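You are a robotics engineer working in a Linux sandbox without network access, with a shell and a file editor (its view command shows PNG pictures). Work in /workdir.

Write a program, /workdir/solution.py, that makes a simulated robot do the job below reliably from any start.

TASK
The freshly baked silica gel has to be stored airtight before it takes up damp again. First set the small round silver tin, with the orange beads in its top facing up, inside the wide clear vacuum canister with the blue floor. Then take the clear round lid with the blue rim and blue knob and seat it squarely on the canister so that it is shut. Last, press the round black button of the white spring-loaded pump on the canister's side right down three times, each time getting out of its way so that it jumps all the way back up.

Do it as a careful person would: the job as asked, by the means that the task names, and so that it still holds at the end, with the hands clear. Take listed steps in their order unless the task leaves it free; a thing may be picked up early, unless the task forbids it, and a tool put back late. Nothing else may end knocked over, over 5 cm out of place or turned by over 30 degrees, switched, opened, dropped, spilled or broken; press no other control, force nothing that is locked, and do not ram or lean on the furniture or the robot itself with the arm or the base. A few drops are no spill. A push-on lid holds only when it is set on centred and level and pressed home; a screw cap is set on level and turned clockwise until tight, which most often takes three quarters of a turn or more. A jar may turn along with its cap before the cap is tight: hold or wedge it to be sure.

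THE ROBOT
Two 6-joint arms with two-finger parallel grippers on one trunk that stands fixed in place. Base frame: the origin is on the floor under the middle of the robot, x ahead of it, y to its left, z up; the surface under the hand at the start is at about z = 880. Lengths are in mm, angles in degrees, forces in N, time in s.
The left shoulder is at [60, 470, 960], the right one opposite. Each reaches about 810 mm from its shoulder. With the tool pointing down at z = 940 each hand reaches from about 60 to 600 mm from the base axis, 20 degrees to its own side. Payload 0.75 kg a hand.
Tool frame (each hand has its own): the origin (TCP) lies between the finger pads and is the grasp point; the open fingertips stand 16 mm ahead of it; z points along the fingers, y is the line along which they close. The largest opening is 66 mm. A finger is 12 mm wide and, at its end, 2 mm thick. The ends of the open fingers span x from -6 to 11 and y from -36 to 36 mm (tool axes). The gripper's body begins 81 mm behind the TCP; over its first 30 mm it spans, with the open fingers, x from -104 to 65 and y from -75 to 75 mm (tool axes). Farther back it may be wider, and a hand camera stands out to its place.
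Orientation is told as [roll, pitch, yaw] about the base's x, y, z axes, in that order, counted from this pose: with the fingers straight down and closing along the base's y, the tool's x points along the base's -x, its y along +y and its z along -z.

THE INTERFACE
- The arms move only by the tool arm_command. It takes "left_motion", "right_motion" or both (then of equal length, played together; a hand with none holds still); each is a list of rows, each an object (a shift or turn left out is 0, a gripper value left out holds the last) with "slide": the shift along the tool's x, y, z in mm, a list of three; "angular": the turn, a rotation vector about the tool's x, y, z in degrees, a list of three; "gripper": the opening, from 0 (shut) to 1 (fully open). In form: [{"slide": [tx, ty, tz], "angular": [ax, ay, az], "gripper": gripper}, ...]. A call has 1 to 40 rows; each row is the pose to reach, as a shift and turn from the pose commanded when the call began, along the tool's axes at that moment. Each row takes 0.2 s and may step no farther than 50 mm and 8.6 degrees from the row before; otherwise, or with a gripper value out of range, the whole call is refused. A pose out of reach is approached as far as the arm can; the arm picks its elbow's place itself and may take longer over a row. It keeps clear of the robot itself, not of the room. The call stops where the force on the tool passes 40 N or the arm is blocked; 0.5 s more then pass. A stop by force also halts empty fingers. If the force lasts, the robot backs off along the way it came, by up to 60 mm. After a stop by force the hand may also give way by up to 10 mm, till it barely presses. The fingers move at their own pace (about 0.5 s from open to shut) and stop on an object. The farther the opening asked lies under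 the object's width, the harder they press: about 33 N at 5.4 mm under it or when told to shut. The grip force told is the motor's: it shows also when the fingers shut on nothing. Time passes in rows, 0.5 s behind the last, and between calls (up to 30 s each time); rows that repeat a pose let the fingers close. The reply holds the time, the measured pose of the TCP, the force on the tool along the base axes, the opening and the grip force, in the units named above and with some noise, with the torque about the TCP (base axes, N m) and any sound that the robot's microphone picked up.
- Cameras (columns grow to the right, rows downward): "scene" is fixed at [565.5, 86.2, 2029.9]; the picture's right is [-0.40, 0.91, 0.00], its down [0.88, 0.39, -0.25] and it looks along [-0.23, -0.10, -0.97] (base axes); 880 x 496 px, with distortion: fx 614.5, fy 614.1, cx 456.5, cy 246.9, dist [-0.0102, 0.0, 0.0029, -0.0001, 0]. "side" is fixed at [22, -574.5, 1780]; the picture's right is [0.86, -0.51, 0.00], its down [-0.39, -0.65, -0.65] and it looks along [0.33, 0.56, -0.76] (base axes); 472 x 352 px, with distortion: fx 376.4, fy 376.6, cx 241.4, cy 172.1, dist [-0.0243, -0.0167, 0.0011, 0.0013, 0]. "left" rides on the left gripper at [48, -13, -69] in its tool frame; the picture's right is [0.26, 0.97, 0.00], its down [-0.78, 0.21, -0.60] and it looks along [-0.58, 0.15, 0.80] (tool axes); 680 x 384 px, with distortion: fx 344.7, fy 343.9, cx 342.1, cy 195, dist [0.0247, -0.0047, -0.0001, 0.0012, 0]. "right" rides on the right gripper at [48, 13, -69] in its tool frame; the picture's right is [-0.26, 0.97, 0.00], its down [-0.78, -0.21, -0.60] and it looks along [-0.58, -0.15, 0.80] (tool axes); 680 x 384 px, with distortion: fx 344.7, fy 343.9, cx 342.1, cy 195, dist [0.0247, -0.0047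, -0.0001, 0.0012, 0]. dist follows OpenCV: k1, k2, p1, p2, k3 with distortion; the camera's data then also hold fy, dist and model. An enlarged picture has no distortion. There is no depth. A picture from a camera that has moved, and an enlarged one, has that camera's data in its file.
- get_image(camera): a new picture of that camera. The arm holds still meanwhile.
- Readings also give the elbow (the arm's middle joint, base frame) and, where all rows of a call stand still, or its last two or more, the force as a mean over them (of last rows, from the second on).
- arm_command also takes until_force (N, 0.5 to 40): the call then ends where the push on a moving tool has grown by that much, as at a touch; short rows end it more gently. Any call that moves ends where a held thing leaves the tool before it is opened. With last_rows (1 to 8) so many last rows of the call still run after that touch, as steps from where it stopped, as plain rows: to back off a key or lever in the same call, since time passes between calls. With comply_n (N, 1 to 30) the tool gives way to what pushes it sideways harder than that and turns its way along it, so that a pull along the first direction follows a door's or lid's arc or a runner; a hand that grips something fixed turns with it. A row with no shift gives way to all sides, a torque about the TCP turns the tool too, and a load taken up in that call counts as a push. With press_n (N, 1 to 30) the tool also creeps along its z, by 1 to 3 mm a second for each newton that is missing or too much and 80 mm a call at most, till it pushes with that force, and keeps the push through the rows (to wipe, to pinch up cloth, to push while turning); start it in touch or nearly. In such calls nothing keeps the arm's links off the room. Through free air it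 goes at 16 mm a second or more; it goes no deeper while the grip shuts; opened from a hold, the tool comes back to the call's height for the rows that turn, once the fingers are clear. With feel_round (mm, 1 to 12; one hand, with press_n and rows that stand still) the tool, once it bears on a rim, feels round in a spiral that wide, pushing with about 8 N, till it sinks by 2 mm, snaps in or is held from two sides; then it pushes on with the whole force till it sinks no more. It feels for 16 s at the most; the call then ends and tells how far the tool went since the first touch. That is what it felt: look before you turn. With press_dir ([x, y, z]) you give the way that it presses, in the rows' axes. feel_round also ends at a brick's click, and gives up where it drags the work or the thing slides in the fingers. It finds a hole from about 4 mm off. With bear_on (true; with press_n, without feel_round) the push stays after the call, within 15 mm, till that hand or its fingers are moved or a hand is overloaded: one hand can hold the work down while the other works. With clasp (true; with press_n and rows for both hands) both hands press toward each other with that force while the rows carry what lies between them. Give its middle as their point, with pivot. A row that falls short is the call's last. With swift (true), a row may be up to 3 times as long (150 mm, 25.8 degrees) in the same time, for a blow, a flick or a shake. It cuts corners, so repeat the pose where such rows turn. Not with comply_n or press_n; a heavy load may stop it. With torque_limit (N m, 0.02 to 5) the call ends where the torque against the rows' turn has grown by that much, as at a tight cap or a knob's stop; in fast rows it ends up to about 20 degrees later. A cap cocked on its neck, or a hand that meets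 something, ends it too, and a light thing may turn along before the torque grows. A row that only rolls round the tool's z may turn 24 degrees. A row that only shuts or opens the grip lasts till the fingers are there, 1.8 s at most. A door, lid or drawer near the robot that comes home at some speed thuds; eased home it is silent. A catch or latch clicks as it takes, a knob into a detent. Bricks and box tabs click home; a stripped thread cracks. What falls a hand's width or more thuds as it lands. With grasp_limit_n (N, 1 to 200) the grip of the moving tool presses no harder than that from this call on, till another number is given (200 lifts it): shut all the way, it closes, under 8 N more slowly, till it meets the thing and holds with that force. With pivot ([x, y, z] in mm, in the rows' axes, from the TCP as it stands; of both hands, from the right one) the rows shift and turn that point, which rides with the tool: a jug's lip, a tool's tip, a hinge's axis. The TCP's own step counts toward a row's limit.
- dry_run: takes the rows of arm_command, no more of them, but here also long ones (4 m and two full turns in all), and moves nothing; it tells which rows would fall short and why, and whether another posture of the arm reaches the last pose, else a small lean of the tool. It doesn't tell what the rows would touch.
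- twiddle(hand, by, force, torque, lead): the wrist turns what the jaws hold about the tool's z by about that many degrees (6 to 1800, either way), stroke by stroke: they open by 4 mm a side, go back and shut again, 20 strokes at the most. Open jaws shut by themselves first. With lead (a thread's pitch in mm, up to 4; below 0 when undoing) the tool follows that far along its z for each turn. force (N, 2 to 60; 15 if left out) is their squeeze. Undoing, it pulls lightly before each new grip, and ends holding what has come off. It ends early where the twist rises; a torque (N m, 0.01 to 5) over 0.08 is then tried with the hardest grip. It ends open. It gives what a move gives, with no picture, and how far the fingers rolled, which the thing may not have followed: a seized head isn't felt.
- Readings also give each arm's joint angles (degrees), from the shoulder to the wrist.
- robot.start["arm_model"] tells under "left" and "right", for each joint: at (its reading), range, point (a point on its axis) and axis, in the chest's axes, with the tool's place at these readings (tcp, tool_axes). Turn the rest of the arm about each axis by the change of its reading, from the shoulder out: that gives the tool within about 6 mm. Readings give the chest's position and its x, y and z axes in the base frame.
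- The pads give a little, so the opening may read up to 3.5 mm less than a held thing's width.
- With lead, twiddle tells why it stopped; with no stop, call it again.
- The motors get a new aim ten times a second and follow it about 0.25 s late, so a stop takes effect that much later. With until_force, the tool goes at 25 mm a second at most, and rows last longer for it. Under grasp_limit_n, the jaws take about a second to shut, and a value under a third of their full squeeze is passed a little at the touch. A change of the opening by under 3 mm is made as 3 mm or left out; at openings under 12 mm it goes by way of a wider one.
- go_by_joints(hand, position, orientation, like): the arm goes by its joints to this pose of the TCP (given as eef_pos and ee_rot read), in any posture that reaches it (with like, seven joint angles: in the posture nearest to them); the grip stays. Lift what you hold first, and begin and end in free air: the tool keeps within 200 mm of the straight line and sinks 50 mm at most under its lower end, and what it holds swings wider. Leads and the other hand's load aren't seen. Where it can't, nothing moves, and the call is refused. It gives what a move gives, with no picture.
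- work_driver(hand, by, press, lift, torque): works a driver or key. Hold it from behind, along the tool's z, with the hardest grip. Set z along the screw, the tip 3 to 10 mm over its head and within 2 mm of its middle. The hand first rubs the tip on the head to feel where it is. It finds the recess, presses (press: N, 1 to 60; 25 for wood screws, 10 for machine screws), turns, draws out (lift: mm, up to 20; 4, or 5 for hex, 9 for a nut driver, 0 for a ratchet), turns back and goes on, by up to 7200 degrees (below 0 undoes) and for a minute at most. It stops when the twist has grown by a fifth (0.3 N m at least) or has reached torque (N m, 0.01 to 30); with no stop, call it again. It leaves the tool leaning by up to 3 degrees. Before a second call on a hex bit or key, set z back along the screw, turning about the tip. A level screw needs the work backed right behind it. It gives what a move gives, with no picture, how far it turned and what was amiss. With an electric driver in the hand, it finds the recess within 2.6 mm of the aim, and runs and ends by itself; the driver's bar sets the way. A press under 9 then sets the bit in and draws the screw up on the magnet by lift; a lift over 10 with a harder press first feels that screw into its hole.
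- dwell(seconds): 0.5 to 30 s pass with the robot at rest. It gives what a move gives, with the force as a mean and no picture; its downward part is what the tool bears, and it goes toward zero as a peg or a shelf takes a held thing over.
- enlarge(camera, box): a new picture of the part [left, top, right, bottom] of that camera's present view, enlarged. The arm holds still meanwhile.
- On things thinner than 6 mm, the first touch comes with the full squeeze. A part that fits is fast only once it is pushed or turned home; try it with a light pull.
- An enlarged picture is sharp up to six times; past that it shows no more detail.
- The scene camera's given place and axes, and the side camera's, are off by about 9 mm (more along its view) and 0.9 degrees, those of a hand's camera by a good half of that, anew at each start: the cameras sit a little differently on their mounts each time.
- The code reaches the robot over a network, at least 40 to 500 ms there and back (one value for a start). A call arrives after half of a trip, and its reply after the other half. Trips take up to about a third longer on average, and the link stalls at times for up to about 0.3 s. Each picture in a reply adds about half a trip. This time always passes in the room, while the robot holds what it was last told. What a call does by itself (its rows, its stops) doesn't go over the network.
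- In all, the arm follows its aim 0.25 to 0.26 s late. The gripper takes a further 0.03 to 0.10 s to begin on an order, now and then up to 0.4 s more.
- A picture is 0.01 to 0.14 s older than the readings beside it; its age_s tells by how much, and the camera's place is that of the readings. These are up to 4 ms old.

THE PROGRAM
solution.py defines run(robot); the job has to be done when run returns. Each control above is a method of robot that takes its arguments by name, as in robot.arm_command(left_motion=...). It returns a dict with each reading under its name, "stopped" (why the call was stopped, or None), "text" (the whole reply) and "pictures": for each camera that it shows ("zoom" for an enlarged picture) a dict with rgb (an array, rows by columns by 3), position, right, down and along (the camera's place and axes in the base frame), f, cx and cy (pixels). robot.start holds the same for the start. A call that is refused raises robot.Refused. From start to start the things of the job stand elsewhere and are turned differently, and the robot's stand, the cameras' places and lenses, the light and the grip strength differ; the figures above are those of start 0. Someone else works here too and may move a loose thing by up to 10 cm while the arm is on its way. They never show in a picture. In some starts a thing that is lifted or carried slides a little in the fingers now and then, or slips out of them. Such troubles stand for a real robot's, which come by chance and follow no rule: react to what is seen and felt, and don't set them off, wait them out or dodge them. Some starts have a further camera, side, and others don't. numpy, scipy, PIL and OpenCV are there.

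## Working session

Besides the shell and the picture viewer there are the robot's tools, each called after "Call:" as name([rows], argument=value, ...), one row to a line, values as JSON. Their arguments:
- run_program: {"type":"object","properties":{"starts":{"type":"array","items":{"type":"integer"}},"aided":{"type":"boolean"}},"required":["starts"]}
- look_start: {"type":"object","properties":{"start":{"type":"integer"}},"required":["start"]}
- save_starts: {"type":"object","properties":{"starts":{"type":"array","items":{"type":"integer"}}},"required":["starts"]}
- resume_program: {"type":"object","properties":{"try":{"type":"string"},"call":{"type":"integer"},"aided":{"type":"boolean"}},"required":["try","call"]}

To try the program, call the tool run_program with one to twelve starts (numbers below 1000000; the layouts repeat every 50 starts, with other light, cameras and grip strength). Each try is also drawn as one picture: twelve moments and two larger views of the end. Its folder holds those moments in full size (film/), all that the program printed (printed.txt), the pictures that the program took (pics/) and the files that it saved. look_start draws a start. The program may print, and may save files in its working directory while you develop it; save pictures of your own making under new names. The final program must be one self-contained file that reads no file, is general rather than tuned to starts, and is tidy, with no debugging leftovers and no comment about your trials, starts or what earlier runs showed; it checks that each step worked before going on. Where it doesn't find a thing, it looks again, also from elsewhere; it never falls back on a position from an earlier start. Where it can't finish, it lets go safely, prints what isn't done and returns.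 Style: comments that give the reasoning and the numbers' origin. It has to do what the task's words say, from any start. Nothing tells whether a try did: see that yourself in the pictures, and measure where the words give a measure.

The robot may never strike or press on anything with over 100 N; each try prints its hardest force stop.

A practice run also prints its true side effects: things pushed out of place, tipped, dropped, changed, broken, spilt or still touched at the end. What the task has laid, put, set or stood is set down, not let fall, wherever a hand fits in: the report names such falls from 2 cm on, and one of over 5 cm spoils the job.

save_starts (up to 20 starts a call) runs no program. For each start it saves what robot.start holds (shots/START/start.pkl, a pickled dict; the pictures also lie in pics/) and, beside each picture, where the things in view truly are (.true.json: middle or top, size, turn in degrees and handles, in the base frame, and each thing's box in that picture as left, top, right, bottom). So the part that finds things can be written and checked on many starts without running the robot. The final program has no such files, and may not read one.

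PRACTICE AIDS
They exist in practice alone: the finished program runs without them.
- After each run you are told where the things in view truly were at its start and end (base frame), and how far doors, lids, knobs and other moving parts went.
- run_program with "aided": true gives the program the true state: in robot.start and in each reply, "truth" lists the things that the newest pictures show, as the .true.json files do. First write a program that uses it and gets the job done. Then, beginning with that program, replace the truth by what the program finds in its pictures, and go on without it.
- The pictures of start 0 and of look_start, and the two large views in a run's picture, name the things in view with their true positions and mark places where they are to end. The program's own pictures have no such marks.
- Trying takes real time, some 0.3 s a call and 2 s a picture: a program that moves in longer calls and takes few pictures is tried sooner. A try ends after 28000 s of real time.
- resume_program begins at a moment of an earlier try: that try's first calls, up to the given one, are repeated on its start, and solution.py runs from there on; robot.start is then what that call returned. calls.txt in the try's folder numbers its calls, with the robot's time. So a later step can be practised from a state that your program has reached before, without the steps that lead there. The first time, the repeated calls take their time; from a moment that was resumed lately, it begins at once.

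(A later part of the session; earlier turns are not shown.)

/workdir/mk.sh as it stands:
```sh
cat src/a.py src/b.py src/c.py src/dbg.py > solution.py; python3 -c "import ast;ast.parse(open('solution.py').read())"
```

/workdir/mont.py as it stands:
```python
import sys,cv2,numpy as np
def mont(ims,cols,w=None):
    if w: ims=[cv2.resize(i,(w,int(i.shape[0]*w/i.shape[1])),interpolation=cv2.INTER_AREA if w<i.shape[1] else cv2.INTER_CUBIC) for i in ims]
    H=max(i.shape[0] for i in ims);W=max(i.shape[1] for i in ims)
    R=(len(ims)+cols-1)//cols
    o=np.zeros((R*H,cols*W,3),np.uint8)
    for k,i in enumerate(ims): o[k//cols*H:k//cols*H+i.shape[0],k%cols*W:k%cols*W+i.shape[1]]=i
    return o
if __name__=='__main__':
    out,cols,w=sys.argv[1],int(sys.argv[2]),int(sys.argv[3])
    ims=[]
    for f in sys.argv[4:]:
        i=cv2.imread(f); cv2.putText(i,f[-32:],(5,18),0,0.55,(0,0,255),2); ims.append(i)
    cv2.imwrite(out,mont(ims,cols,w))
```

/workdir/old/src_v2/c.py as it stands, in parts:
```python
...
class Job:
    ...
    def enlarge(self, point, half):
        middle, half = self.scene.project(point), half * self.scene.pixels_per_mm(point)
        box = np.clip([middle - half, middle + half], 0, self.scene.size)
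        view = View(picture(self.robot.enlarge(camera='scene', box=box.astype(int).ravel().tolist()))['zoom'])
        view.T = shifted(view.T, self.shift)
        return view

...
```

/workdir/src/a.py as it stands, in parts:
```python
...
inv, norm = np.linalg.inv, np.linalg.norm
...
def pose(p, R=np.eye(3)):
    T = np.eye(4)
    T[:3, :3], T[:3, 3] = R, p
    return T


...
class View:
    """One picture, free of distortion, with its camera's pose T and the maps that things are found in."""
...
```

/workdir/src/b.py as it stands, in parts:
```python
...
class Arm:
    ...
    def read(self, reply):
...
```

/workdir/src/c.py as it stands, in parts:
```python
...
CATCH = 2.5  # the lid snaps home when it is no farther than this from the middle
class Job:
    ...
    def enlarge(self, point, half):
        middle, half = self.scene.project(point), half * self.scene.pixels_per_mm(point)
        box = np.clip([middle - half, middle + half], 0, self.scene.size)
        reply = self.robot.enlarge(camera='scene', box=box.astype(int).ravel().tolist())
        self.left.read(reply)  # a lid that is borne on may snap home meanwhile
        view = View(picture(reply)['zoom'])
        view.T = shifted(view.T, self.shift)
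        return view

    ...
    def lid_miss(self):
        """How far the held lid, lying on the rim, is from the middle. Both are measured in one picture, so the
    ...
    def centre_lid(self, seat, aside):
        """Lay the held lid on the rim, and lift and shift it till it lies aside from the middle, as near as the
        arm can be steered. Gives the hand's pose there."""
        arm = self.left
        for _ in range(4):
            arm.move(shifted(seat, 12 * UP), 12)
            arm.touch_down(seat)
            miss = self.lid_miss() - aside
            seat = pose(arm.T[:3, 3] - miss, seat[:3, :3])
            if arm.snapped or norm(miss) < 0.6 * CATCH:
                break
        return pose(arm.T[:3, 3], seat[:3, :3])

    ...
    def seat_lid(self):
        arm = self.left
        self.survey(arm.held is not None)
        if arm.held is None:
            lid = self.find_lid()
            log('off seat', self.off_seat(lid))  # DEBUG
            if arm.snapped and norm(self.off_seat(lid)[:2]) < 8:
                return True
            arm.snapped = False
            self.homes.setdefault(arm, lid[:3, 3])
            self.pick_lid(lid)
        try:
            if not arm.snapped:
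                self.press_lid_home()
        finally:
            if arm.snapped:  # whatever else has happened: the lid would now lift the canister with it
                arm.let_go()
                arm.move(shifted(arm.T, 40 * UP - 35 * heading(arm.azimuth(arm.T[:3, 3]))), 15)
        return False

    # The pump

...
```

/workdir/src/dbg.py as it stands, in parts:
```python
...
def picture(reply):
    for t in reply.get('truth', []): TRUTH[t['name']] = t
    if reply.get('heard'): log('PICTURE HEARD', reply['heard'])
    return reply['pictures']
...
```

Call:
run_program(starts=[24,25,34,35,36,37,39,3,22,30], aided=true)

```text
start 24: the program crashed; ended at 4 s after 3 calls; force stops 0; side effects: none; picture: runs/029_start24/film.png
truly, at the start (base frame, mm): silica gel tin middle [447.0, -229.0, 891.0], turned 119.0 degrees; vacuum canister inside top [490.0, 60.0, 886.0], turned 0.0 degrees; canister lid middle [450.0, 350.0, 898.0], turned 90.0 degrees; vacuum canister middle [490.0, 37.0, 922.0], turned 0.0 degrees; vacuum pump middle [440.0, -90.0, 1014.0], slid to -0.0 (shut 0.0, open 45.0); air valve middle [545.0, -90.0, 922.0], slid to -0.0 (shut 0.0, open 2.0); star knob middle [618.0, 502.0, 897.0], turned 68.0 degrees; star knob middle [620.0, 441.0, 897.0], turned 36.0 degrees; star knob middle [619.0, 377.0, 897.0], turned 31.0 degrees; parts tray middle [650.0, 440.0, 889.0], turned -90.0 degrees
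truly, at the end (base frame, mm): silica gel tin middle [447.0, -229.0, 891.0], turned 119.0 degrees; vacuum canister inside top [490.0, 60.0, 886.0], turned 0.0 degrees; canister lid middle [450.0, 350.0, 898.0], turned 90.0 degrees; vacuum canister middle [490.0, 37.0, 922.0], turned 0.0 degrees; vacuum pump middle [440.0, -90.0, 1014.0], slid to -0.0 (shut 0.0, open 45.0); glue dauber middle [610.0, -480.0, 928.0], turned -90.0 degrees; star knob middle [618.0, 502.0, 897.0], turned 68.0 degrees; star knob middle [620.0, 441.0, 897.0], turned 36.0 degrees; spiral vase middle [620.0, -350.0, 940.0], turned -43.0 degrees; star knob middle [619.0, 377.0, 897.0], turned 31.0 degrees; glue tin middle [610.0, -570.0, 885.0], turned 90.0 degrees; parts tray middle [650.0, 440.0, 889.0], turned -90.0 degrees
truly, parts that move: vacuum pump slides from 0 (shut) to 45 (open) mm: -0 at the start, -0 to -0 on the way, -0 at the end; air valve slides from 0 (shut) to 2 (open) mm: -0 at the start, -0 to -0 on the way, -0 at the end
Traceback (most recent call last):
  File "solution.py", line 994, in run
    if not job.do(step):
           ~~~~~~^^^^^^
  File "solution.py", line 979, in do
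    if step():
       ~~~~^^
  File "solution.py", line 793, in store_tin
    self.survey(True)
    ~~~~~~~~~~~^^^^^^
  File "solution.py", line 656, in survey
    self.close_up = self.enlarge(apply(guess, [0, -25, 60]), 200)
                    ~~~~~~~~~~~~^^^^^^^^^^^^^^^^^^^^^^^^^^^^^^^^^
  File "solution.py", line 622, in enlarge
    self.left.read(reply)  # a lid that is borne on may snap home meanwhile
    ~~~~~~~~~~~~~~^^^^^^^
  File "solution.py", line 443, in read
    self.T = pose(told('eef_pos'), Rotation.from_euler('xyz', told('ee_rot'), degrees=True).as_matrix() @ DOWN)
                  ~~~~^^^^^^^^^^^
  File "solution.py", line 441, in told
    return np.array(reply[f'{self.side}_{name}'])
                    ~~~~~^^^^^^^^^^^^^^^^^^^^^^^
KeyError: 'left_eef_pos'

start 25: the program crashed; ended at 4 s after 3 calls; force stops 0; side effects: none; picture: runs/029_start25/film.png
truly, at the start (base frame, mm): silica gel tin middle [438.0, -249.0, 891.0], turned 134.0 degrees; vacuum canister inside top [540.0, 10.0, 886.0], turned 0.0 degrees; canister lid middle [500.0, 300.0, 898.0], turned 90.0 degrees; vacuum canister middle [540.0, -13.0, 922.0], turned 0.0 degrees; vacuum pump middle [490.0, -140.0, 1014.0], slid to -0.0 (shut 0.0, open 45.0); air valve middle [595.0, -140.0, 922.0], slid to -0.0 (shut 0.0, open 2.0)
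truly, at the end (base frame, mm): silica gel tin middle [438.0, -249.0, 891.0], turned 134.0 degrees; vacuum canister inside top [540.0, 10.0, 886.0], turned 0.0 degrees; canister lid middle [500.0, 300.0, 898.0], turned 90.0 degrees; vacuum canister middle [540.0, -13.0, 922.0], turned 0.0 degrees; vacuum pump middle [490.0, -140.0, 1014.0], slid to -0.0 (shut 0.0, open 45.0); glue dauber middle [660.0, -530.0, 928.0], turned -90.0 degrees
truly, parts that move: vacuum pump slides from 0 (shut) to 45 (open) mm: -0 at the start, -0 to -0 on the way, -0 at the end; air valve slides from 0 (shut) to 2 (open) mm: -0 at the start, -0 to -0 on the way, -0 at the end
Traceback (most recent call last):
  File "solution.py", line 994, in run
    if not job.do(step):
           ~~~~~~^^^^^^
  File "solution.py", line 979, in do
    if step():
       ~~~~^^
  File "solution.py", line 793, in store_tin
    self.survey(True)
    ~~~~~~~~~~~^^^^^^
  File "solution.py", line 656, in survey
    self.close_up = self.enlarge(apply(guess, [0, -25, 60]), 200)
                    ~~~~~~~~~~~~^^^^^^^^^^^^^^^^^^^^^^^^^^^^^^^^^
  File "solution.py", line 622, in enlarge
    self.left.read(reply)  # a lid that is borne on may snap home meanwhile
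    ~~~~~~~~~~~~~~^^^^^^^
  File "solution.py", line 443, in read
    self.T = pose(told('eef_pos'), Rotation.from_euler('xyz', told('ee_rot'), degrees=True).as_matrix() @ DOWN)
                  ~~~~^^^^^^^^^^^
  File "solution.py", line 441, in told
    return np.array(reply[f'{self.side}_{name}'])
                    ~~~~~^^^^^^^^^^^^^^^^^^^^^^^
KeyError: 'left_eef_pos'

start 34: the program crashed; ended at 7 s after 4 calls; force stops 0; side effects: none; picture: runs/029_start34/film.png
truly, at the start (base frame, mm): silica gel tin middle [372.0, -220.0, 891.0], turned -140.0 degrees; vacuum canister inside top [490.0, 60.0, 886.0], turned 0.0 degrees; canister lid middle [450.0, 350.0, 898.0], turned 90.0 degrees; vacuum canister middle [490.0, 37.0, 922.0], turned 0.0 degrees; vacuum pump middle [440.0, -90.0, 1014.0], slid to -0.0 (shut 0.0, open 45.0); air valve middle [545.0, -90.0, 922.0], slid to -0.0 (shut 0.0, open 2.0); belt pulley middle [610.0, 250.0, 889.0], turned -79.0 degrees
truly, at the end (base frame, mm): silica gel tin middle [372.0, -220.0, 891.0], turned -140.0 degrees; vacuum canister inside top [490.0, 60.0, 886.0], turned 0.0 degrees; canister lid middle [450.0, 350.0, 898.0], turned 90.0 degrees; vacuum canister middle [490.0, 37.0, 922.0], turned 0.0 degrees; vacuum pump middle [440.0, -90.0, 1014.0], slid to -0.0 (shut 0.0, open 45.0); glue dauber middle [610.0, -480.0, 928.0], turned -90.0 degrees; filament spool middle [710.0, -499.0, 1169.0], turned -180.0 degrees; star knob middle [618.0, 502.0, 897.0], turned 68.0 degrees; star knob middle [620.0, 441.0, 897.0], turned 36.0 degrees; spiral vase middle [620.0, -350.0, 940.0], turned -43.0 degrees; glue tin middle [610.0, -570.0, 885.0], turned 90.0 degrees; star knob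 middle [619.0, 377.0, 897.0], turned 31.0 degrees
truly, parts that move: vacuum pump slides from 0 (shut) to 45 (open) mm: -0 at the start, -0 to -0 on the way, -0 at the end; air valve slides from 0 (shut) to 2 (open) mm: -0 at the start, -0 to -0 on the way, -0 at the end
Traceback (most recent call last):
  File "solution.py", line 994, in run
    if not job.do(step):
           ~~~~~~^^^^^^
  File "solution.py", line 979, in do
    if step():
       ~~~~^^
  File "solution.py", line 793, in store_tin
    self.survey(True)
    ~~~~~~~~~~~^^^^^^
  File "solution.py", line 656, in survey
    self.close_up = self.enlarge(apply(guess, [0, -25, 60]), 200)
                    ~~~~~~~~~~~~^^^^^^^^^^^^^^^^^^^^^^^^^^^^^^^^^
  File "solution.py", line 622, in enlarge
    self.left.read(reply)  # a lid that is borne on may snap home meanwhile
    ~~~~~~~~~~~~~~^^^^^^^
  File "solution.py", line 443, in read
    self.T = pose(told('eef_pos'), Rotation.from_euler('xyz', told('ee_rot'), degrees=True).as_matrix() @ DOWN)
                  ~~~~^^^^^^^^^^^
  File "solution.py", line 441, in told
    return np.array(reply[f'{self.side}_{name}'])
                    ~~~~~^^^^^^^^^^^^^^^^^^^^^^^
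KeyError: 'left_eef_pos'

start 35: the program crashed; ended at 4 s after 3 calls; force stops 0; side effects: none; picture: runs/029_start35/film.png
truly, at the start (base frame, mm): silica gel tin middle [429.0, -291.0, 891.0], turned -44.0 degrees; vacuum canister inside top [540.0, -40.0, 886.0], turned 0.0 degrees; canister lid middle [500.0, 250.0, 898.0], turned 90.0 degrees; vacuum canister middle [540.0, -63.0, 922.0], turned 0.0 degrees; vacuum pump middle [490.0, -190.0, 1014.0], slid to -0.0 (shut 0.0, open 45.0); air valve middle [595.0, -190.0, 922.0], slid to -0.0 (shut 0.0, open 2.0)
truly, at the end (base frame, mm): silica gel tin middle [429.0, -291.0, 891.0], turned -44.0 degrees; vacuum canister inside top [540.0, -40.0, 886.0], turned 0.0 degrees; canister lid middle [500.0, 250.0, 898.0], turned 90.0 degrees; vacuum canister middle [540.0, -63.0, 922.0], turned 0.0 degrees; vacuum pump middle [490.0, -190.0, 1014.0], slid to -0.0 (shut 0.0, open 45.0); spiral vase middle [670.0, -450.0, 940.0], turned -43.0 degrees; glue dauber middle [660.0, -580.0, 928.0], turned -90.0 degrees
truly, parts that move: vacuum pump slides from 0 (shut) to 45 (open) mm: -0 at the start, -0 to -0 on the way, -0 at the end; air valve slides from 0 (shut) to 2 (open) mm: -0 at the start, -0 to -0 on the way, -0 at the end
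Traceback (most recent call last):
  File "solution.py", line 994, in run
    if not job.do(step):
           ~~~~~~^^^^^^
  File "solution.py", line 979, in do
    if step():
       ~~~~^^
  File "solution.py", line 793, in store_tin
    self.survey(True)
    ~~~~~~~~~~~^^^^^^
  File "solution.py", line 656, in survey
    self.close_up = self.enlarge(apply(guess, [0, -25, 60]), 200)
                    ~~~~~~~~~~~~^^^^^^^^^^^^^^^^^^^^^^^^^^^^^^^^^
  File "solution.py", line 622, in enlarge
    self.left.read(reply)  # a lid that is borne on may snap home meanwhile
    ~~~~~~~~~~~~~~^^^^^^^
  File "solution.py", line 443, in read
    self.T = pose(told('eef_pos'), Rotation.from_euler('xyz', told('ee_rot'), degrees=True).as_matrix() @ DOWN)
                  ~~~~^^^^^^^^^^^
  File "solution.py", line 441, in told
    return np.array(reply[f'{self.side}_{name}'])
                    ~~~~~^^^^^^^^^^^^^^^^^^^^^^^
KeyError: 'left_eef_pos'

start 36: the program crashed; ended at 5 s after 3 calls; force stops 0; side effects: none; picture: runs/029_start36/film.png
truly, at the start (base frame, mm): silica gel tin middle [476.0, -370.0, 891.0], turned 50.0 degrees; vacuum canister inside top [540.0, 10.0, 886.0], turned 0.0 degrees; canister lid middle [500.0, 300.0, 898.0], turned 90.0 degrees; vacuum canister middle [540.0, -13.0, 922.0], turned 0.0 degrees; vacuum pump middle [490.0, -140.0, 1014.0], slid to -0.0 (shut 0.0, open 45.0); air valve middle [595.0, -140.0, 922.0], slid to -0.0 (shut 0.0, open 2.0)
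truly, at the end (base frame, mm): silica gel tin middle [476.0, -370.0, 891.0], turned 50.0 degrees; vacuum canister inside top [540.0, 10.0, 886.0], turned 0.0 degrees; canister lid middle [500.0, 300.0, 898.0], turned 90.0 degrees; vacuum canister middle [540.0, -13.0, 922.0], turned 0.0 degrees; vacuum pump middle [490.0, -140.0, 1014.0], slid to -0.0 (shut 0.0, open 45.0); glue dauber middle [660.0, -530.0, 928.0], turned -90.0 degrees; spiral vase middle [670.0, -400.0, 940.0], turned -43.0 degrees
truly, parts that move: vacuum pump slides from 0 (shut) to 45 (open) mm: -0 at the start, -0 to -0 on the way, -0 at the end; air valve slides from 0 (shut) to 2 (open) mm: -0 at the start, -0 to -0 on the way, -0 at the end
Traceback (most recent call last):
  File "solution.py", line 994, in run
    if not job.do(step):
           ~~~~~~^^^^^^
  File "solution.py", line 979, in do
    if step():
       ~~~~^^
  File "solution.py", line 793, in store_tin
    self.survey(True)
    ~~~~~~~~~~~^^^^^^
  File "solution.py", line 656, in survey
    self.close_up = self.enlarge(apply(guess, [0, -25, 60]), 200)
                    ~~~~~~~~~~~~^^^^^^^^^^^^^^^^^^^^^^^^^^^^^^^^^
  File "solution.py", line 622, in enlarge
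    self.left.read(reply)  # a lid that is borne on may snap home meanwhile
    ~~~~~~~~~~~~~~^^^^^^^
  File "solution.py", line 443, in read
    self.T = pose(told('eef_pos'), Rotation.from_euler('xyz', told('ee_rot'), degrees=True).as_matrix() @ DOWN)
                  ~~~~^^^^^^^^^^^
  File "solution.py", line 441, in told
    return np.array(reply[f'{self.side}_{name}'])
                    ~~~~~^^^^^^^^^^^^^^^^^^^^^^^
KeyError: 'left_eef_pos'

start 37: the program crashed; ended at 4 s after 3 calls; force stops 0; side effects: none; picture: runs/029_start37/film.png
truly, at the start (base frame, mm): silica gel tin middle [418.0, -184.0, 891.0], turned -56.0 degrees; vacuum canister inside top [490.0, 60.0, 886.0], turned 0.0 degrees; canister lid middle [450.0, 350.0, 898.0], turned 90.0 degrees; vacuum canister middle [490.0, 37.0, 922.0], turned 0.0 degrees; vacuum pump middle [440.0, -90.0, 1014.0], slid to -0.0 (shut 0.0, open 45.0); glue dauber middle [610.0, -480.0, 928.0], turned -90.0 degrees; filament spool middle [710.0, -499.0, 1169.0], turned -180.0 degrees; spiral vase middle [620.0, -350.0, 940.0], turned -43.0 degrees; glue tin middle [610.0, -570.0, 885.0], turned 90.0 degrees
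truly, at the end (base frame, mm): silica gel tin middle [418.0, -184.0, 891.0], turned -56.0 degrees; vacuum canister inside top [490.0, 60.0, 886.0], turned 0.0 degrees; canister lid middle [450.0, 350.0, 898.0], turned 90.0 degrees; vacuum canister middle [490.0, 37.0, 922.0], turned 0.0 degrees; vacuum pump middle [440.0, -90.0, 1014.0], slid to -0.0 (shut 0.0, open 45.0); glue dauber middle [610.0, -480.0, 928.0], turned -90.0 degrees; filament spool middle [710.0, -499.0, 1169.0], turned -180.0 degrees; spiral vase middle [620.0, -350.0, 940.0], turned -43.0 degrees; star knob middle [618.0, 502.0, 897.0], turned 68.0 degrees; star knob middle [620.0, 441.0, 897.0], turned 36.0 degrees; glue tin middle [610.0, -570.0, 885.0], turned 90.0 degrees; star knob middle [619.0, 377.0, 897.0], turned 31.0 degrees
truly, parts that move: vacuum pump slides from 0 (shut) to 45 (open) mm: -0 at the start, -0 to -0 on the way, -0 at the end
Traceback (most recent call last):
  File "solution.py", line 994, in run
    if not job.do(step):
           ~~~~~~^^^^^^
  File "solution.py", line 979, in do
    if step():
       ~~~~^^
  File "solution.py", line 793, in store_tin
    self.survey(True)
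    ~~~~~~~~~~~^^^^^^
  File "solution.py", line 656, in survey
    self.close_up = self.enlarge(apply(guess, [0, -25, 60]), 200)
                    ~~~~~~~~~~~~^^^^^^^^^^^^^^^^^^^^^^^^^^^^^^^^^
  File "solution.py", line 622, in enlarge
    self.left.read(reply)  # a lid that is borne on may snap home meanwhile
    ~~~~~~~~~~~~~~^^^^^^^
  File "solution.py", line 443, in read
    self.T = pose(told('eef_pos'), Rotation.from_euler('xyz', told('ee_rot'), degrees=True).as_matrix() @ DOWN)
                  ~~~~^^^^^^^^^^^
  File "solution.py", line 441, in told
    return np.array(reply[f'{self.side}_{name}'])
                    ~~~~~^^^^^^^^^^^^^^^^^^^^^^^
KeyError: 'left_eef_pos'

start 39: the program crashed; ended at 6 s after 4 calls; force stops 0; side effects: none; picture: runs/029_start39/film.png
truly, at the start (base frame, mm): silica gel tin middle [514.0, -298.0, 891.0], turned -144.0 degrees; vacuum canister inside top [490.0, 10.0, 886.0], turned 0.0 degrees; canister lid middle [450.0, 300.0, 898.0], turned 90.0 degrees; vacuum canister middle [490.0, -13.0, 922.0], turned 0.0 degrees; vacuum pump middle [440.0, -140.0, 1014.0], slid to -0.0 (shut 0.0, open 45.0); air valve middle [545.0, -140.0, 922.0], slid to -0.0 (shut 0.0, open 2.0)
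truly, at the end (base frame, mm): silica gel tin middle [514.0, -298.0, 891.0], turned -144.0 degrees; vacuum canister inside top [490.0, 10.0, 886.0], turned 0.0 degrees; canister lid middle [450.0, 300.0, 898.0], turned 90.0 degrees; vacuum canister middle [490.0, -13.0, 922.0], turned 0.0 degrees; vacuum pump middle [440.0, -140.0, 1014.0], slid to -0.0 (shut 0.0, open 45.0); glue dauber middle [610.0, -530.0, 928.0], turned -90.0 degrees; spiral vase middle [620.0, -400.0, 940.0], turned -43.0 degrees; star knob middle [618.0, 452.0, 897.0], turned 68.0 degrees; star knob middle [620.0, 391.0, 897.0], turned 36.0 degrees; plate sponge middle [605.0, 620.0, 894.0]; star knob middle [619.0, 327.0, 897.0], turned 31.0 degrees; glue tin middle [610.0, -620.0, 885.0], turned 90.0 degrees
truly, parts that move: vacuum pump slides from 0 (shut) to 45 (open) mm: -0 at the start, -0 to -0 on the way, -0 at the end; air valve slides from 0 (shut) to 2 (open) mm: -0 at the start, -0 to -0 on the way, -0 at the end
Traceback (most recent call last):
  File "solution.py", line 994, in run
    if not job.do(step):
           ~~~~~~^^^^^^
  File "solution.py", line 979, in do
    if step():
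       ~~~~^^
  File "solution.py", line 793, in store_tin
    self.survey(True)
    ~~~~~~~~~~~^^^^^^
  File "solution.py", line 656, in survey
    self.close_up = self.enlarge(apply(guess, [0, -25, 60]), 200)
                    ~~~~~~~~~~~~^^^^^^^^^^^^^^^^^^^^^^^^^^^^^^^^^
  File "solution.py", line 622, in enlarge
    self.left.read(reply)  # a lid that is borne on may snap home meanwhile
    ~~~~~~~~~~~~~~^^^^^^^
  File "solution.py", line 443, in read
    self.T = pose(told('eef_pos'), Rotation.from_euler('xyz', told('ee_rot'), degrees=True).as_matrix() @ DOWN)
                  ~~~~^^^^^^^^^^^
  File "solution.py", line 441, in told
    return np.array(reply[f'{self.side}_{name}'])
                    ~~~~~^^^^^^^^^^^^^^^^^^^^^^^
KeyError: 'left_eef_pos'

start 3: the program crashed; ended at 6 s after 4 calls; force stops 0; side effects: none; picture: runs/029_start3/film.png
truly, at the start (base frame, mm): silica gel tin middle [352.0, -226.0, 891.0], turned 165.0 degrees; vacuum canister inside top [490.0, 60.0, 886.0], turned 0.0 degrees; canister lid middle [450.0, 350.0, 898.0], turned 90.0 degrees; vacuum canister middle [490.0, 37.0, 922.0], turned 0.0 degrees; vacuum pump middle [440.0, -90.0, 1014.0], slid to -0.0 (shut 0.0, open 45.0); air valve middle [545.0, -90.0, 922.0], slid to -0.0 (shut 0.0, open 2.0)
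truly, at the end (base frame, mm): silica gel tin middle [352.0, -226.0, 891.0], turned 165.0 degrees; vacuum canister inside top [490.0, 60.0, 886.0], turned 0.0 degrees; canister lid middle [450.0, 350.0, 898.0], turned 90.0 degrees; vacuum canister middle [490.0, 37.0, 922.0], turned 0.0 degrees; vacuum pump middle [440.0, -90.0, 1014.0], slid to -0.0 (shut 0.0, open 45.0); glue dauber middle [610.0, -480.0, 928.0], turned -90.0 degrees; filament spool middle [710.0, -499.0, 1169.0], turned -180.0 degrees; star knob middle [618.0, 502.0, 897.0], turned 68.0 degrees; spiral vase middle [620.0, -350.0, 940.0], turned -43.0 degrees; star knob middle [620.0, 441.0, 897.0], turned 36.0 degrees; glue tin middle [610.0, -570.0, 885.0], turned 90.0 degrees; star knob middle [619.0, 377.0, 897.0], turned 31.0 degrees
truly, parts that move: vacuum pump slides from 0 (shut) to 45 (open) mm: -0 at the start, -0 to -0 on the way, -0 at the end; air valve slides from 0 (shut) to 2 (open) mm: -0 at the start, -0 to -0 on the way, -0 at the end
Traceback (most recent call last):
  File "solution.py", line 994, in run
    if not job.do(step):
           ~~~~~~^^^^^^
  File "solution.py", line 979, in do
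    if step():
       ~~~~^^
  File "solution.py", line 793, in store_tin
    self.survey(True)
    ~~~~~~~~~~~^^^^^^
  File "solution.py", line 656, in survey
    self.close_up = self.enlarge(apply(guess, [0, -25, 60]), 200)
                    ~~~~~~~~~~~~^^^^^^^^^^^^^^^^^^^^^^^^^^^^^^^^^
  File "solution.py", line 622, in enlarge
    self.left.read(reply)  # a lid that is borne on may snap home meanwhile
    ~~~~~~~~~~~~~~^^^^^^^
  File "solution.py", line 443, in read
    self.T = pose(told('eef_pos'), Rotation.from_euler('xyz', told('ee_rot'), degrees=True).as_matrix() @ DOWN)
                  ~~~~^^^^^^^^^^^
  File "solution.py", line 441, in told
    return np.array(reply[f'{self.side}_{name}'])
                    ~~~~~^^^^^^^^^^^^^^^^^^^^^^^
KeyError: 'left_eef_pos'

start 22: the program crashed; ended at 3 s after 3 calls; force stops 0; side effects: none; picture: runs/029_start22/film.png
truly, at the start (base frame, mm): silica gel tin middle [395.0, -123.0, 891.0], turned 6.0 degrees; vacuum canister inside top [490.0, 110.0, 886.0], turned 0.0 degrees; canister lid middle [450.0, 400.0, 898.0], turned 90.0 degrees; vacuum canister middle [490.0, 87.0, 922.0], turned 0.0 degrees; vacuum pump middle [440.0, -40.0, 1014.0], slid to -0.0 (shut 0.0, open 45.0); glue dauber middle [610.0, -430.0, 928.0], turned -90.0 degrees; filament spool middle [710.0, -449.0, 1169.0], turned -180.0 degrees; glue tin middle [610.0, -520.0, 885.0], turned 90.0 degrees; microfibre cloth middle [502.0, -723.0, 883.0], its own corners [[432.0, -624.0, 883.0], [404.0, -788.0, 883.0], [568.0, -819.0, 883.0], [597.0, -654.0, 883.0]], 100% lying open; air valve middle [545.0, -40.0, 922.0], slid to -0.0 (shut 0.0, open 2.0); spiral vase middle [620.0, -300.0, 940.0], turned -43.0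 degrees; belt pulley middle [610.0, 300.0, 889.0], turned -79.0 degrees
truly, at the end (base frame, mm): silica gel tin middle [395.0, -123.0, 891.0], turned 6.0 degrees; vacuum canister inside top [490.0, 110.0, 886.0], turned 0.0 degrees; canister lid middle [450.0, 400.0, 898.0], turned 90.0 degrees; vacuum canister middle [490.0, 87.0, 922.0], turned 0.0 degrees; vacuum pump middle [440.0, -40.0, 1014.0], slid to -0.0 (shut 0.0, open 45.0); glue dauber middle [610.0, -430.0, 928.0], turned -90.0 degrees; filament spool middle [710.0, -449.0, 1169.0], turned -180.0 degrees; glue tin middle [610.0, -520.0, 885.0], turned 90.0 degrees; microfibre cloth middle [502.0, -723.0, 883.0], its own corners [[432.0, -624.0, 883.0], [404.0, -788.0, 883.0], [568.0, -819.0, 883.0], [597.0, -654.0, 883.0]], 100% lying open; star knob middle [620.0, 491.0, 897.0], turned 36.0 degrees; star knob middle [619.0, 427.0, 897.0], turned 31.0 degrees; star knob middle [618.0, 552.0, 897.0], turned 68.0 degrees; spiral vase middle [620.0, -300.0, 940.0], turned -43.0 degrees
truly, parts that move: vacuum pump slides from 0 (shut) to 45 (open) mm: -0 at the start, -0 to -0 on the way, -0 at the end; air valve slides from 0 (shut) to 2 (open) mm: -0 at the start, -0 to -0 on the way, -0 at the end
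Traceback (most recent call last):
  File "solution.py", line 994, in run
    if not job.do(step):
           ~~~~~~^^^^^^
  File "solution.py", line 979, in do
    if step():
       ~~~~^^
  File "solution.py", line 793, in store_tin
    self.survey(True)
    ~~~~~~~~~~~^^^^^^
  File "solution.py", line 656, in survey
    self.close_up = self.enlarge(apply(guess, [0, -25, 60]), 200)
                    ~~~~~~~~~~~~^^^^^^^^^^^^^^^^^^^^^^^^^^^^^^^^^
  File "solution.py", line 622, in enlarge
    self.left.read(reply)  # a lid that is borne on may snap home meanwhile
    ~~~~~~~~~~~~~~^^^^^^^
  File "solution.py", line 443, in read
    self.T = pose(told('eef_pos'), Rotation.from_euler('xyz', told('ee_rot'), degrees=True).as_matrix() @ DOWN)
                  ~~~~^^^^^^^^^^^
  File "solution.py", line 441, in told
    return np.array(reply[f'{self.side}_{name}'])
                    ~~~~~^^^^^^^^^^^^^^^^^^^^^^^
KeyError: 'left_eef_pos'

start 30: the program crashed; ended at 0 s after 2 calls; force stops 0; side effects: none; picture: runs/029_start30/film.png
truly, at the start (base frame, mm): silica gel tin middle [446.0, -282.0, 891.0], turned 93.0 degrees; vacuum canister inside top [590.0, 10.0, 886.0], turned 0.0 degrees; canister lid middle [550.0, 300.0, 898.0], turned 90.0 degrees; vacuum canister middle [590.0, -13.0, 922.0], turned 0.0 degrees; vacuum pump middle [540.0, -140.0, 1014.0], slid to -0.0 (shut 0.0, open 45.0)
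truly, at the end (base frame, mm): silica gel tin middle [446.0, -282.0, 891.0], turned 93.0 degrees; vacuum canister inside top [590.0, 10.0, 886.0], turned 0.0 degrees; canister lid middle [550.0, 300.0, 898.0], turned 90.0 degrees; vacuum canister middle [590.0, -13.0, 922.0], turned 0.0 degrees; vacuum pump middle [540.0, -140.0, 1014.0], slid to -0.0 (shut 0.0, open 45.0)
truly, parts that move: vacuum pump slides from 0 (shut) to 45 (open) mm: -0 at the start, -0 to -0 on the way, -0 at the end
Traceback (most recent call last):
  File "solution.py", line 994, in run
    if not job.do(step):
           ~~~~~~^^^^^^
  File "solution.py", line 979, in do
    if step():
       ~~~~^^
  File "solution.py", line 793, in store_tin
    self.survey(True)
    ~~~~~~~~~~~^^^^^^
  File "solution.py", line 656, in survey
    self.close_up = self.enlarge(apply(guess, [0, -25, 60]), 200)
                    ~~~~~~~~~~~~^^^^^^^^^^^^^^^^^^^^^^^^^^^^^^^^^
  File "solution.py", line 622, in enlarge
    self.left.read(reply)  # a lid that is borne on may snap home meanwhile
    ~~~~~~~~~~~~~~^^^^^^^
  File "solution.py", line 443, in read
    self.T = pose(told('eef_pos'), Rotation.from_euler('xyz', told('ee_rot'), degrees=True).as_matrix() @ DOWN)
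                  ~~~~^^^^^^^^^^^
  File "solution.py", line 441, in told
    return np.array(reply[f'{self.side}_{name}'])
                    ~~~~~^^^^^^^^^^^^^^^^^^^^^^^
KeyError: 'left_eef_pos'
```

```bash
cd /workdir && python3 - <<'EOF'
def rep(a,b):
    global s
    assert s.count(a)==1,(s.count(a),a)
    s=s.replace(a,b)
p='src/c.py'; s=open(p).read()
rep("""        reply = self.robot.enlarge(camera='scene', box=box.astype(int).ravel().tolist())
        self.left.read(reply)  # a lid that is borne on may snap home meanwhile
        view = View(picture(reply)['zoom'])
""","""        view = View(picture(self.robot.enlarge(camera='scene', box=box.astype(int).ravel().tolist()))['zoom'])
""")
rep("""            miss = self.lid_miss() - aside
            seat = pose(arm.T[:3, 3] - miss, seat[:3, :3])
            if arm.snapped or norm(miss) < 0.6 * CATCH:
""","""            if arm.snapped:
                break
            miss = self.lid_miss() - aside
            seat = pose(arm.T[:3, 3] - miss, seat[:3, :3])
            if norm(miss) < 0.6 * CATCH:
""")
open(p,'w').write(s)
EOF
sh mk.sh
```

```text
(no output)
```

Call:
run_program(starts=[24,25], aided=true)

```text
start 24: the program ran to its end; ended at 146 s after 119 calls; force stops 0; side effects: none; picture: runs/030_start24/film.png
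truly, at the start (base frame, mm): silica gel tin middle [447.0, -229.0, 891.0], turned 119.0 degrees; vacuum canister inside top [490.0, 60.0, 886.0], turned 0.0 degrees; canister lid middle [450.0, 350.0, 898.0], turned 90.0 degrees; vacuum canister middle [490.0, 37.0, 922.0], turned 0.0 degrees; vacuum pump middle [440.0, -90.0, 1014.0], slid to -0.0 (shut 0.0, open 45.0); air valve middle [545.0, -90.0, 922.0], slid to -0.0 (shut 0.0, open 2.0); star knob middle [618.0, 502.0, 897.0], turned 68.0 degrees; star knob middle [620.0, 441.0, 897.0], turned 36.0 degrees; star knob middle [619.0, 377.0, 897.0], turned 31.0 degrees; parts tray middle [650.0, 440.0, 889.0], turned -90.0 degrees
truly, at the end (base frame, mm): silica gel tin middle [507.0, 80.0, 897.0], turned 146.0 degrees; vacuum canister inside top [492.0, 61.0, 886.0], turned 0.0 degrees; canister lid middle [492.0, 61.0, 984.0], turned 62.0 degrees; vacuum canister middle [492.0, 38.0, 922.0], turned 0.0 degrees; vacuum pump middle [441.0, -89.0, 1014.0], slid to -0.0 (shut 0.0, open 45.0); glue dauber middle [610.0, -480.0, 928.0], turned -90.0 degrees; spiral vase middle [620.0, -350.0, 940.0], turned -43.0 degrees; glue tin middle [610.0, -570.0, 885.0], turned 90.0 degrees; star knob middle [618.0, 502.0, 897.0], turned 68.0 degrees; star knob middle [620.0, 441.0, 897.0], turned 36.0 degrees
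truly, parts that move: vacuum pump slides from 0 (shut) to 45 (open) mm: -0 at the start, -0 to 45 on the way, -0 at the end; air valve slides from 0 (shut) to 2 (open) mm: -0 at the start, -0 to -0 on the way, -0 at the end; assembly bench drawer three slides from 0 (shut) to 380 (open) mm: 0 at the start, 0 to 0 on the way, 0 at the end; printer twenty-one power switch turns from -9 (shut) to 9 (open) degrees: 9 at the start, 9 to 9 on the way, 9 at the end

start 25: the program ran to its end; ended at 268 s after 185 calls; force stops 0; side effects: fresh gel tipped; fresh gel is still touched; picture: runs/030_start25/film.png
truly, at the start (base frame, mm): silica gel tin middle [438.0, -249.0, 891.0], turned 134.0 degrees; vacuum canister inside top [540.0, 10.0, 886.0], turned 0.0 degrees; canister lid middle [500.0, 300.0, 898.0], turned 90.0 degrees; vacuum canister middle [540.0, -13.0, 922.0], turned 0.0 degrees; vacuum pump middle [490.0, -140.0, 1014.0], slid to -0.0 (shut 0.0, open 45.0); air valve middle [595.0, -140.0, 922.0], slid to -0.0 (shut 0.0, open 2.0)
truly, at the end (base frame, mm): silica gel tin middle [288.0, -471.0, 1146.0], turned 110.0 degrees; vacuum canister inside top [540.0, 10.0, 886.0], turned 0.0 degrees; canister lid middle [500.0, 300.0, 898.0], turned 90.0 degrees; vacuum canister middle [540.0, -13.0, 922.0], turned 0.0 degrees; vacuum pump middle [490.0, -140.0, 1014.0], slid to -0.0 (shut 0.0, open 45.0); glue dauber middle [660.0, -530.0, 928.0], turned -90.0 degrees
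truly, parts that move: vacuum pump slides from 0 (shut) to 45 (open) mm: -0 at the start, -0 to -0 on the way, -0 at the end; air valve slides from 0 (shut) to 2 (open) mm: -0 at the start, -0 to -0 on the way, -0 at the end; assembly bench drawer three slides from 0 (shut) to 380 (open) mm: 0 at the start, 0 to 0 on the way, 0 at the end; assembly bench drawer two slides from 0 (shut) to 380 (open) mm: 0 at the start, 0 to 0 on the way, 0 at the end
the tin isn't seen standing free; looking again
no hand has room to take the tin; looking again
no hand has room to take the tin; looking again
no hand has room to take the tin; looking again
no hand has room to take the tin; looking again
no hand has room to take the tin; looking again
no hand has room to take the tin; looking again
no hand has room to take the tin; looking again
no hand has room to take the tin; looking again
no hand has room to take the tin; looking again
no hand has room to take the tin; looking again
no hand has room to take the tin; looking again
Not done: put the tin into the canister, shut the lid, press the pump three times
```

```bash
cd /workdir && cut -c1-190 runs/030_start25/log.txt | sed -n 9,80p; ls runs/030_start25 | grep -E "tin.jpg"; cat runs/030_start25/calls.txt | sed -n 18,50p | tr '\n' ';'
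```

```text
bare 0 86
shift [ 7.7 -0.7 -0.6] level [542.7  14.7 876.2]
sighting [ 437.5 -248.   880. ] 1.0
right swing 0.0 tilt 35 merit 20.0
  r [ 358 -295 1085] err [-4.7 -2.6 -0.5] [ 0.6 -0.4  0.3] sag [-3 -1  3] F [10  7  6] w 66.0  
  r [ 358 -295 1008] err [ 0.9 -0.3  2.8] [0.1 0.2 0. ] sag [2 1 4] F [ 0 -1  8] w 66.0  
  fit4 tin H [ 442.9 -251.3  879.4] [-3.7 -2.6 -0. ] [1. 0.] true [438.0, -249.0, 891.0] 0
  fit5 tin H [ 442.9 -251.3  879.4] [-3.7 -2.6 -0. ] [1. 0.] true [438.0, -249.0, 891.0] 0
  r [ 386 -278  956] err [0.3 2.  0.4] [ 0.2  0.3 -0.1] sag [1 2 1] F [1 1 8] w 66.0  
  fit6 tin H [ 439.6 -242.9  881.8] [-2.9 -2.7 -0. ] [1. 0.] true [438.0, -249.0, 891.0] 0
  r [ 388 -269  932] err [-0.2 -1.1 -1.5] [-0.4  0.1 -0.2] sag [1 0 1] F [2 2 7] w 66.0  
  fit7 tin H [ 437.4 -239.8  882.9] [-2.5 -2.3 -0. ] [1. 0.] true [438.0, -249.0, 891.0] 0
  r [ 389 -267  906] err [1.1 0.9 0.7] [-0.1 -0.1 -0.1] sag [1 1 2] F [0 3 6] w 66.0  
  fit8 tin H [ 435.6 -237.1  882.7] [-2.2 -2.4 -0. ] [0.93 0.  ] true [438.0, -249.0, 891.0] 0
  r [ 408 -252  906] err [-2.3 -1.3 -0.6] [-0.  -0.2  0.3] sag [0 0 1] F [-8 -9  1] w 66.0  
  fit9 tin H [ 435.8 -237.6  882.6] [-2.2 -2.5 -0. ] [1. 0.] true [438.0, -249.0, 891.0] 0
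  r [ 431 -239  906] err [0.  1.8 0.5] [-0.   0.2 -0.1] sag [2 1 2] F [-11  -7   0] w 66.0  
  fit10 tin H [ 438.1 -234.7  882.4] [-2.3 -2.4 -0. ] [0.68 0.  ] true [439.0, -245.0, 891.0] 0
  r [ 431 -239  906] err [1.6 0.7 0.4] [ 0.1  0.2 -0.5] sag [ 2 -1  1] F [-5 -5  3] w 64.6  
way in 41 -10 [32 24  0] 23.16
  r [ 433 -238 1085] err [ 1.2 -4.2 -2.9] [0.1 0.2 0.2] sag [ 2 -1  1] F [  0   2 -10] w 64.6  
  r [ 530   -9 1085] err [ 2.6  5.8 -7.3] [-0.7  0.3 -0.2] sag [1 3 4] F [-20 -23 -12] w 64.6  
bare 1 86
  r [ 550   12 1020] err [-0.9 -3.6 -0.5] [-0.1 -0.2  0.2] sag [-2 -2 12] F [4 4 7] w 64.6  
bare 1 86
  r [558  21 985] err [0.5 2.7 0.2] [-0.1  0.2 -0.4] sag [-1  1 12] F [-22 -24  -4] w 64.6  
bare 1 86
  r [563  26 960] err [-1.2 -2.3 -4.7] [-0.2  0.2 -0.1] sag [-1 -1 12] F [2 3 5] w 64.6  
bare 2 86
  r [567  31 935] err [-0.9 -1.4  4. ] [ 0.1 -0.2  0.2] sag [ 0  1 17] F [-22 -24  -2] w 64.6  
  r [569  33 901] err [ 0.2  2.4 11.3] [ 0.8 -1.   0.3] sag [ 1  2 13] F [ 0 -2 11] w 64.6  
  r [569  35 913] err [0.  0.4 0. ] [ 0.1 -0.2 -0.1] sag [ 1  2 13] F [-5 -6  6] w 64.6  
  r [569  35 913] err [-0.1  1.2 -0.8] [ 0.2 -0.2  0.3] sag [ 1  2 13] F [2 2 5] w 66.0  
  r [561  31 902] err [0.9 2.9 7.3] [ 0.5 -0.7  0.6] sag [ 1  2 13] F [24 26  2] w 66.0  
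  r [561  31 934] err [-0.9  3.5 -4.6] [0.1 0.1 0.4] sag [ 1  2 13] F [ -2  -1 -10] w 66.0  
  fit11 tin H [578.7  51.3 890.1] [-1.3 -1.9 -0. ] [0.1  0.03] true [570.0, 29.0, 917.0] 1
  r [562  32 912] err [ 0.4 -2.2  1.3] [-0.   0.  -0.2] sag [ 2 -1 17] F [5 7 5] w 66.0  
  r [561  31 902] err [ 2.1 -0.2  5.8] [ 0.3 -0.8 -0.1] sag [ 1  1 16] F [14 14  9] w 66.0  
  r [561  31 934] err [ 1.2  0.6 -0.9] [-0.1 -0.2 -0.2] sag [ 1  1 16] F [ 4  4 -8] w 66.0  
  fit12 tin H [570.5  35.9 888.3] [-2.   0.9  0. ] [0.31 0.  ] true [572.0, 26.0, 922.0] 0
  r [562  32 912] err [ 0.4 -1.2  3.8] [ 0.1 -0.1  0.1] sag [ 0  0 17] F [4 6 6] w 66.0  
  r [561  31 902] err [0.9 1.6 3.6] [ 0.4 -0.8  0.3] sag [ 0  1 13] F [17 16  9] w 66.0  
  r [561  31 934] err [-1.6  1.8 -3.3] [0.1 0.3 0.2] sag [ 0  1 13] F [ 2  4 -9] w 66.0  
  fit13 tin H [568.5  37.5 888. ] [-2.6  0.8  0. ] [0.36 0.  ] true [570.0, 27.0, 923.0] 1
  r [562  32 912] err [-1.  -3.7  4.2] [-0.1  0.1 -0.1] sag [ 1  0 17] F [5 6 5] w 66.0  
  r [567  31 935] err [ 1.   3.1 -0.2] [ 0.2 -0.4  0. ] sag [ 2  3 12] F [-25 -26  -4] w 66.0  
  r [563  26 960] err [ 0.7  0.4 -5. ] [-0.3  0.2  0. ] sag [ 1  0 13] F [26 30  0] w 66.0  
  r [558  21 985] err [ 0.2 -0.8 -3.9] [-0.4  0.8  0. ] sag [ 0  0 18] F [ 0  2 -9] w 66.0  
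  r [ 550   12 1020] err [1.1 1.1 1.2] [-0.1 -0.  -0.4] sag [ 0  1 22] F [10 10 -4] w 66.0  
TROUBLE the tin isn't seen standing free
  r [ 530   -9 1085] err [-0.9  2.7 10.6] [ 1.1 -0.8  0.6] sag [-1 -1 20] F [19 22  9] w 66.0  
  r [ 290 -475 1160] err [ 0.9 -5.2  5.5] [ 1.4 -0.4 -0.5] sag [ 0 -3 10] F [  1   1 -10] w 66.0  
sighting [ 598.5 -136.   880. ] 0.9791931
  fit14 can S [542.7  14.7 880.3] [-0.07  0.32 -0.27] [0.88 0.55 1.   1.  ] true [540.0, 10.0, 886.0]
sighting [546. 165. 880.] 0.42966238
sighting [ 675.5 -143.   880. ] 0.51881516
  r [ 251 -279 1190] err [0.6 2.1 5.4] [-1.  -0.4  0. ] sag [-1  2  4] F [ -8  -8 -15] w 66.0  
  r [ 290 -475 1160] err [-0.8 -0.8 -1.8] [0.9 0.4 0.1] sag [-1  0 -1] F [1 1 8] w 66.0  
sighting [ 392.  -125.5  880. ] 0.47503704
  r [ 326 -423 1190] err [ 0.   3.6 -1.5] [-0.3 -0.1 -0. ] sag [-1  1  1] F [-12  -3 -15] w 66.0  
  r [ 290 -475 1160] err [-2.3 -2.9  0.8] [ 0.5 -0.2  0. ] sag [-1 -3  2] F [12  1 10] w 66.0  
sighting [ 563.5 -517.5  880. ] 0.43496716
  l [ 251  279 1190] err [ 1.2 -1.1 -4.5] [ 0.6  0.1 -0. ] sag [0 0 0] F [ -6   8 -10] w 66.0  
  l [ 290  475 1160] err [-0.9  0.8  4.6] [-0.7  0.1  0.1] sag [-1  1  4] F [ 1 -2  8] w 66.0  
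sighting [ 640.5 -115.   880. ] 0.7801883
TROUBLE no hand has room to take the tin
sighting [ 598.5 -136.   880. ] 0.98009413
  fit15 can S [542.7  14.7 880.1] [-0.06  0.31 -0.27] [0.89 0.53 1.   1.  ] true [540.0, 10.0, 886.0]
sighting [546. 165. 880.] 0.42750135
sighting [ 675.5 -143.   880. ] 0.5164139
  r [ 251 -279 1190] err [ 3.1 -0.6  0.8] [-0.9 -0.4 -0.2] sag [2 0 1] F [ -8  -9 -15] w 66.0  
  r [ 290 -475 1160] err [-1.2 -2.6 -1.1] [0.8 0.6 0.1] sag [-1  1  1] F [1 2 7] w 66.0  
fit_004_tin.jpg
fit_005_tin.jpg
fit_006_tin.jpg
fit_007_tin.jpg
fit_008_tin.jpg
fit_009_tin.jpg
fit_010_tin.jpg
fit_011_tin.jpg
fit_012_tin.jpg
fit_013_tin.jpg
18 21.0 s get_image;19 22.7 s arm_command;20 22.9 s get_image;21 24.5 s arm_command;22 27.9 s arm_command;23 31.0 s arm_command;24 31.2 s enlarge;25 33.4 s arm_command;26 33.6 s enlarge;27 35.4 s arm_command;28 35.6 s enlarge;29 37.2 s arm_command;30 37.4 s enlarge;31 38.8 s arm_command;32 41.1 s arm_command;33 42.2 s arm_command;34 43.7 s arm_command;35 45.6 s arm_command;36 47.1 s arm_command;37 47.3 s get_image;38 48.8 s arm_command;39 50.5 s arm_command;40 52.2 s arm_command;41 52.3 s get_image;42 53.8 s arm_command;43 55.7 s arm_command;44 57.4 s arm_command;45 57.6 s get_image;46 59.0 s arm_command;47 60.3 s arm_command;48 61.8 s arm_command;49 63.3 s arm_command;50 65.0 s arm_command;
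```

```bash
cd /workdir && python3 mont.py v/a.png 2 680 runs/030_start25/fit_010_tin.jpg runs/030_start25/fit_011_tin.jpg runs/030_start25/fit_012_tin.jpg runs/030_start25/fit_013_tin.jpg; grep -h -A9 "^way in" runs/028_start*/log.txt runs/030_start24/log.txt | grep -c . ; for d in runs/028_start* runs/030_start24; do echo $d $(grep -B1 "^way in" $d/log.txt | grep -oE "w [0-9.]+" | tr '\n' ' ') $(grep -E "tin H.*(897|9[0-9][0-9])\.0\]" $d/log.txt | grep -oE "\] \[[^]]*\] true.*" | tr '\n' ' '); done
```

```text
142
runs/028_start0 w 64.0 ] [0.12 0.75] true [519.0, 85.0, 897.0] 0
runs/028_start1 w 64.5 ] [0. 0.67] true [513.0, 61.0, 897.0] 0
runs/028_start14 w 63.6 ] [0.43 0.43] true [585.0, 39.0, 897.0] 0
runs/028_start21 w 64.3 w 63.8 ] [0.4 0.44] true [526.0, 92.0, 897.0] 0
runs/028_start23 w 64.4 ] [0.12 0.74] true [509.0, 42.0, 897.0] 0
runs/028_start24 w 64.6 ] [0.24 0.38] true [520.0, 95.0, 897.0] 0
runs/028_start25
runs/028_start26 w 64.6 ] [0.04 0.81] true [571.0, -10.0, 897.0] 0
runs/028_start27 w 63.7 ] [0. 0.92] true [507.0, 49.0, 897.0] 0
runs/028_start29 w 64.4 ] [0.17 0.72] true [519.0, 46.0, 897.0] 0
runs/028_start31 w 64.5 ] [0. 0.79] true [578.0, -15.0, 897.0] 0
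runs/028_start32 w 64.4 ] [0. 0.93] true [428.0, 73.0, 897.0] 0
runs/030_start24 w 64.6 ] [0. 0.94] true [505.0, 79.0, 897.0] 0
```

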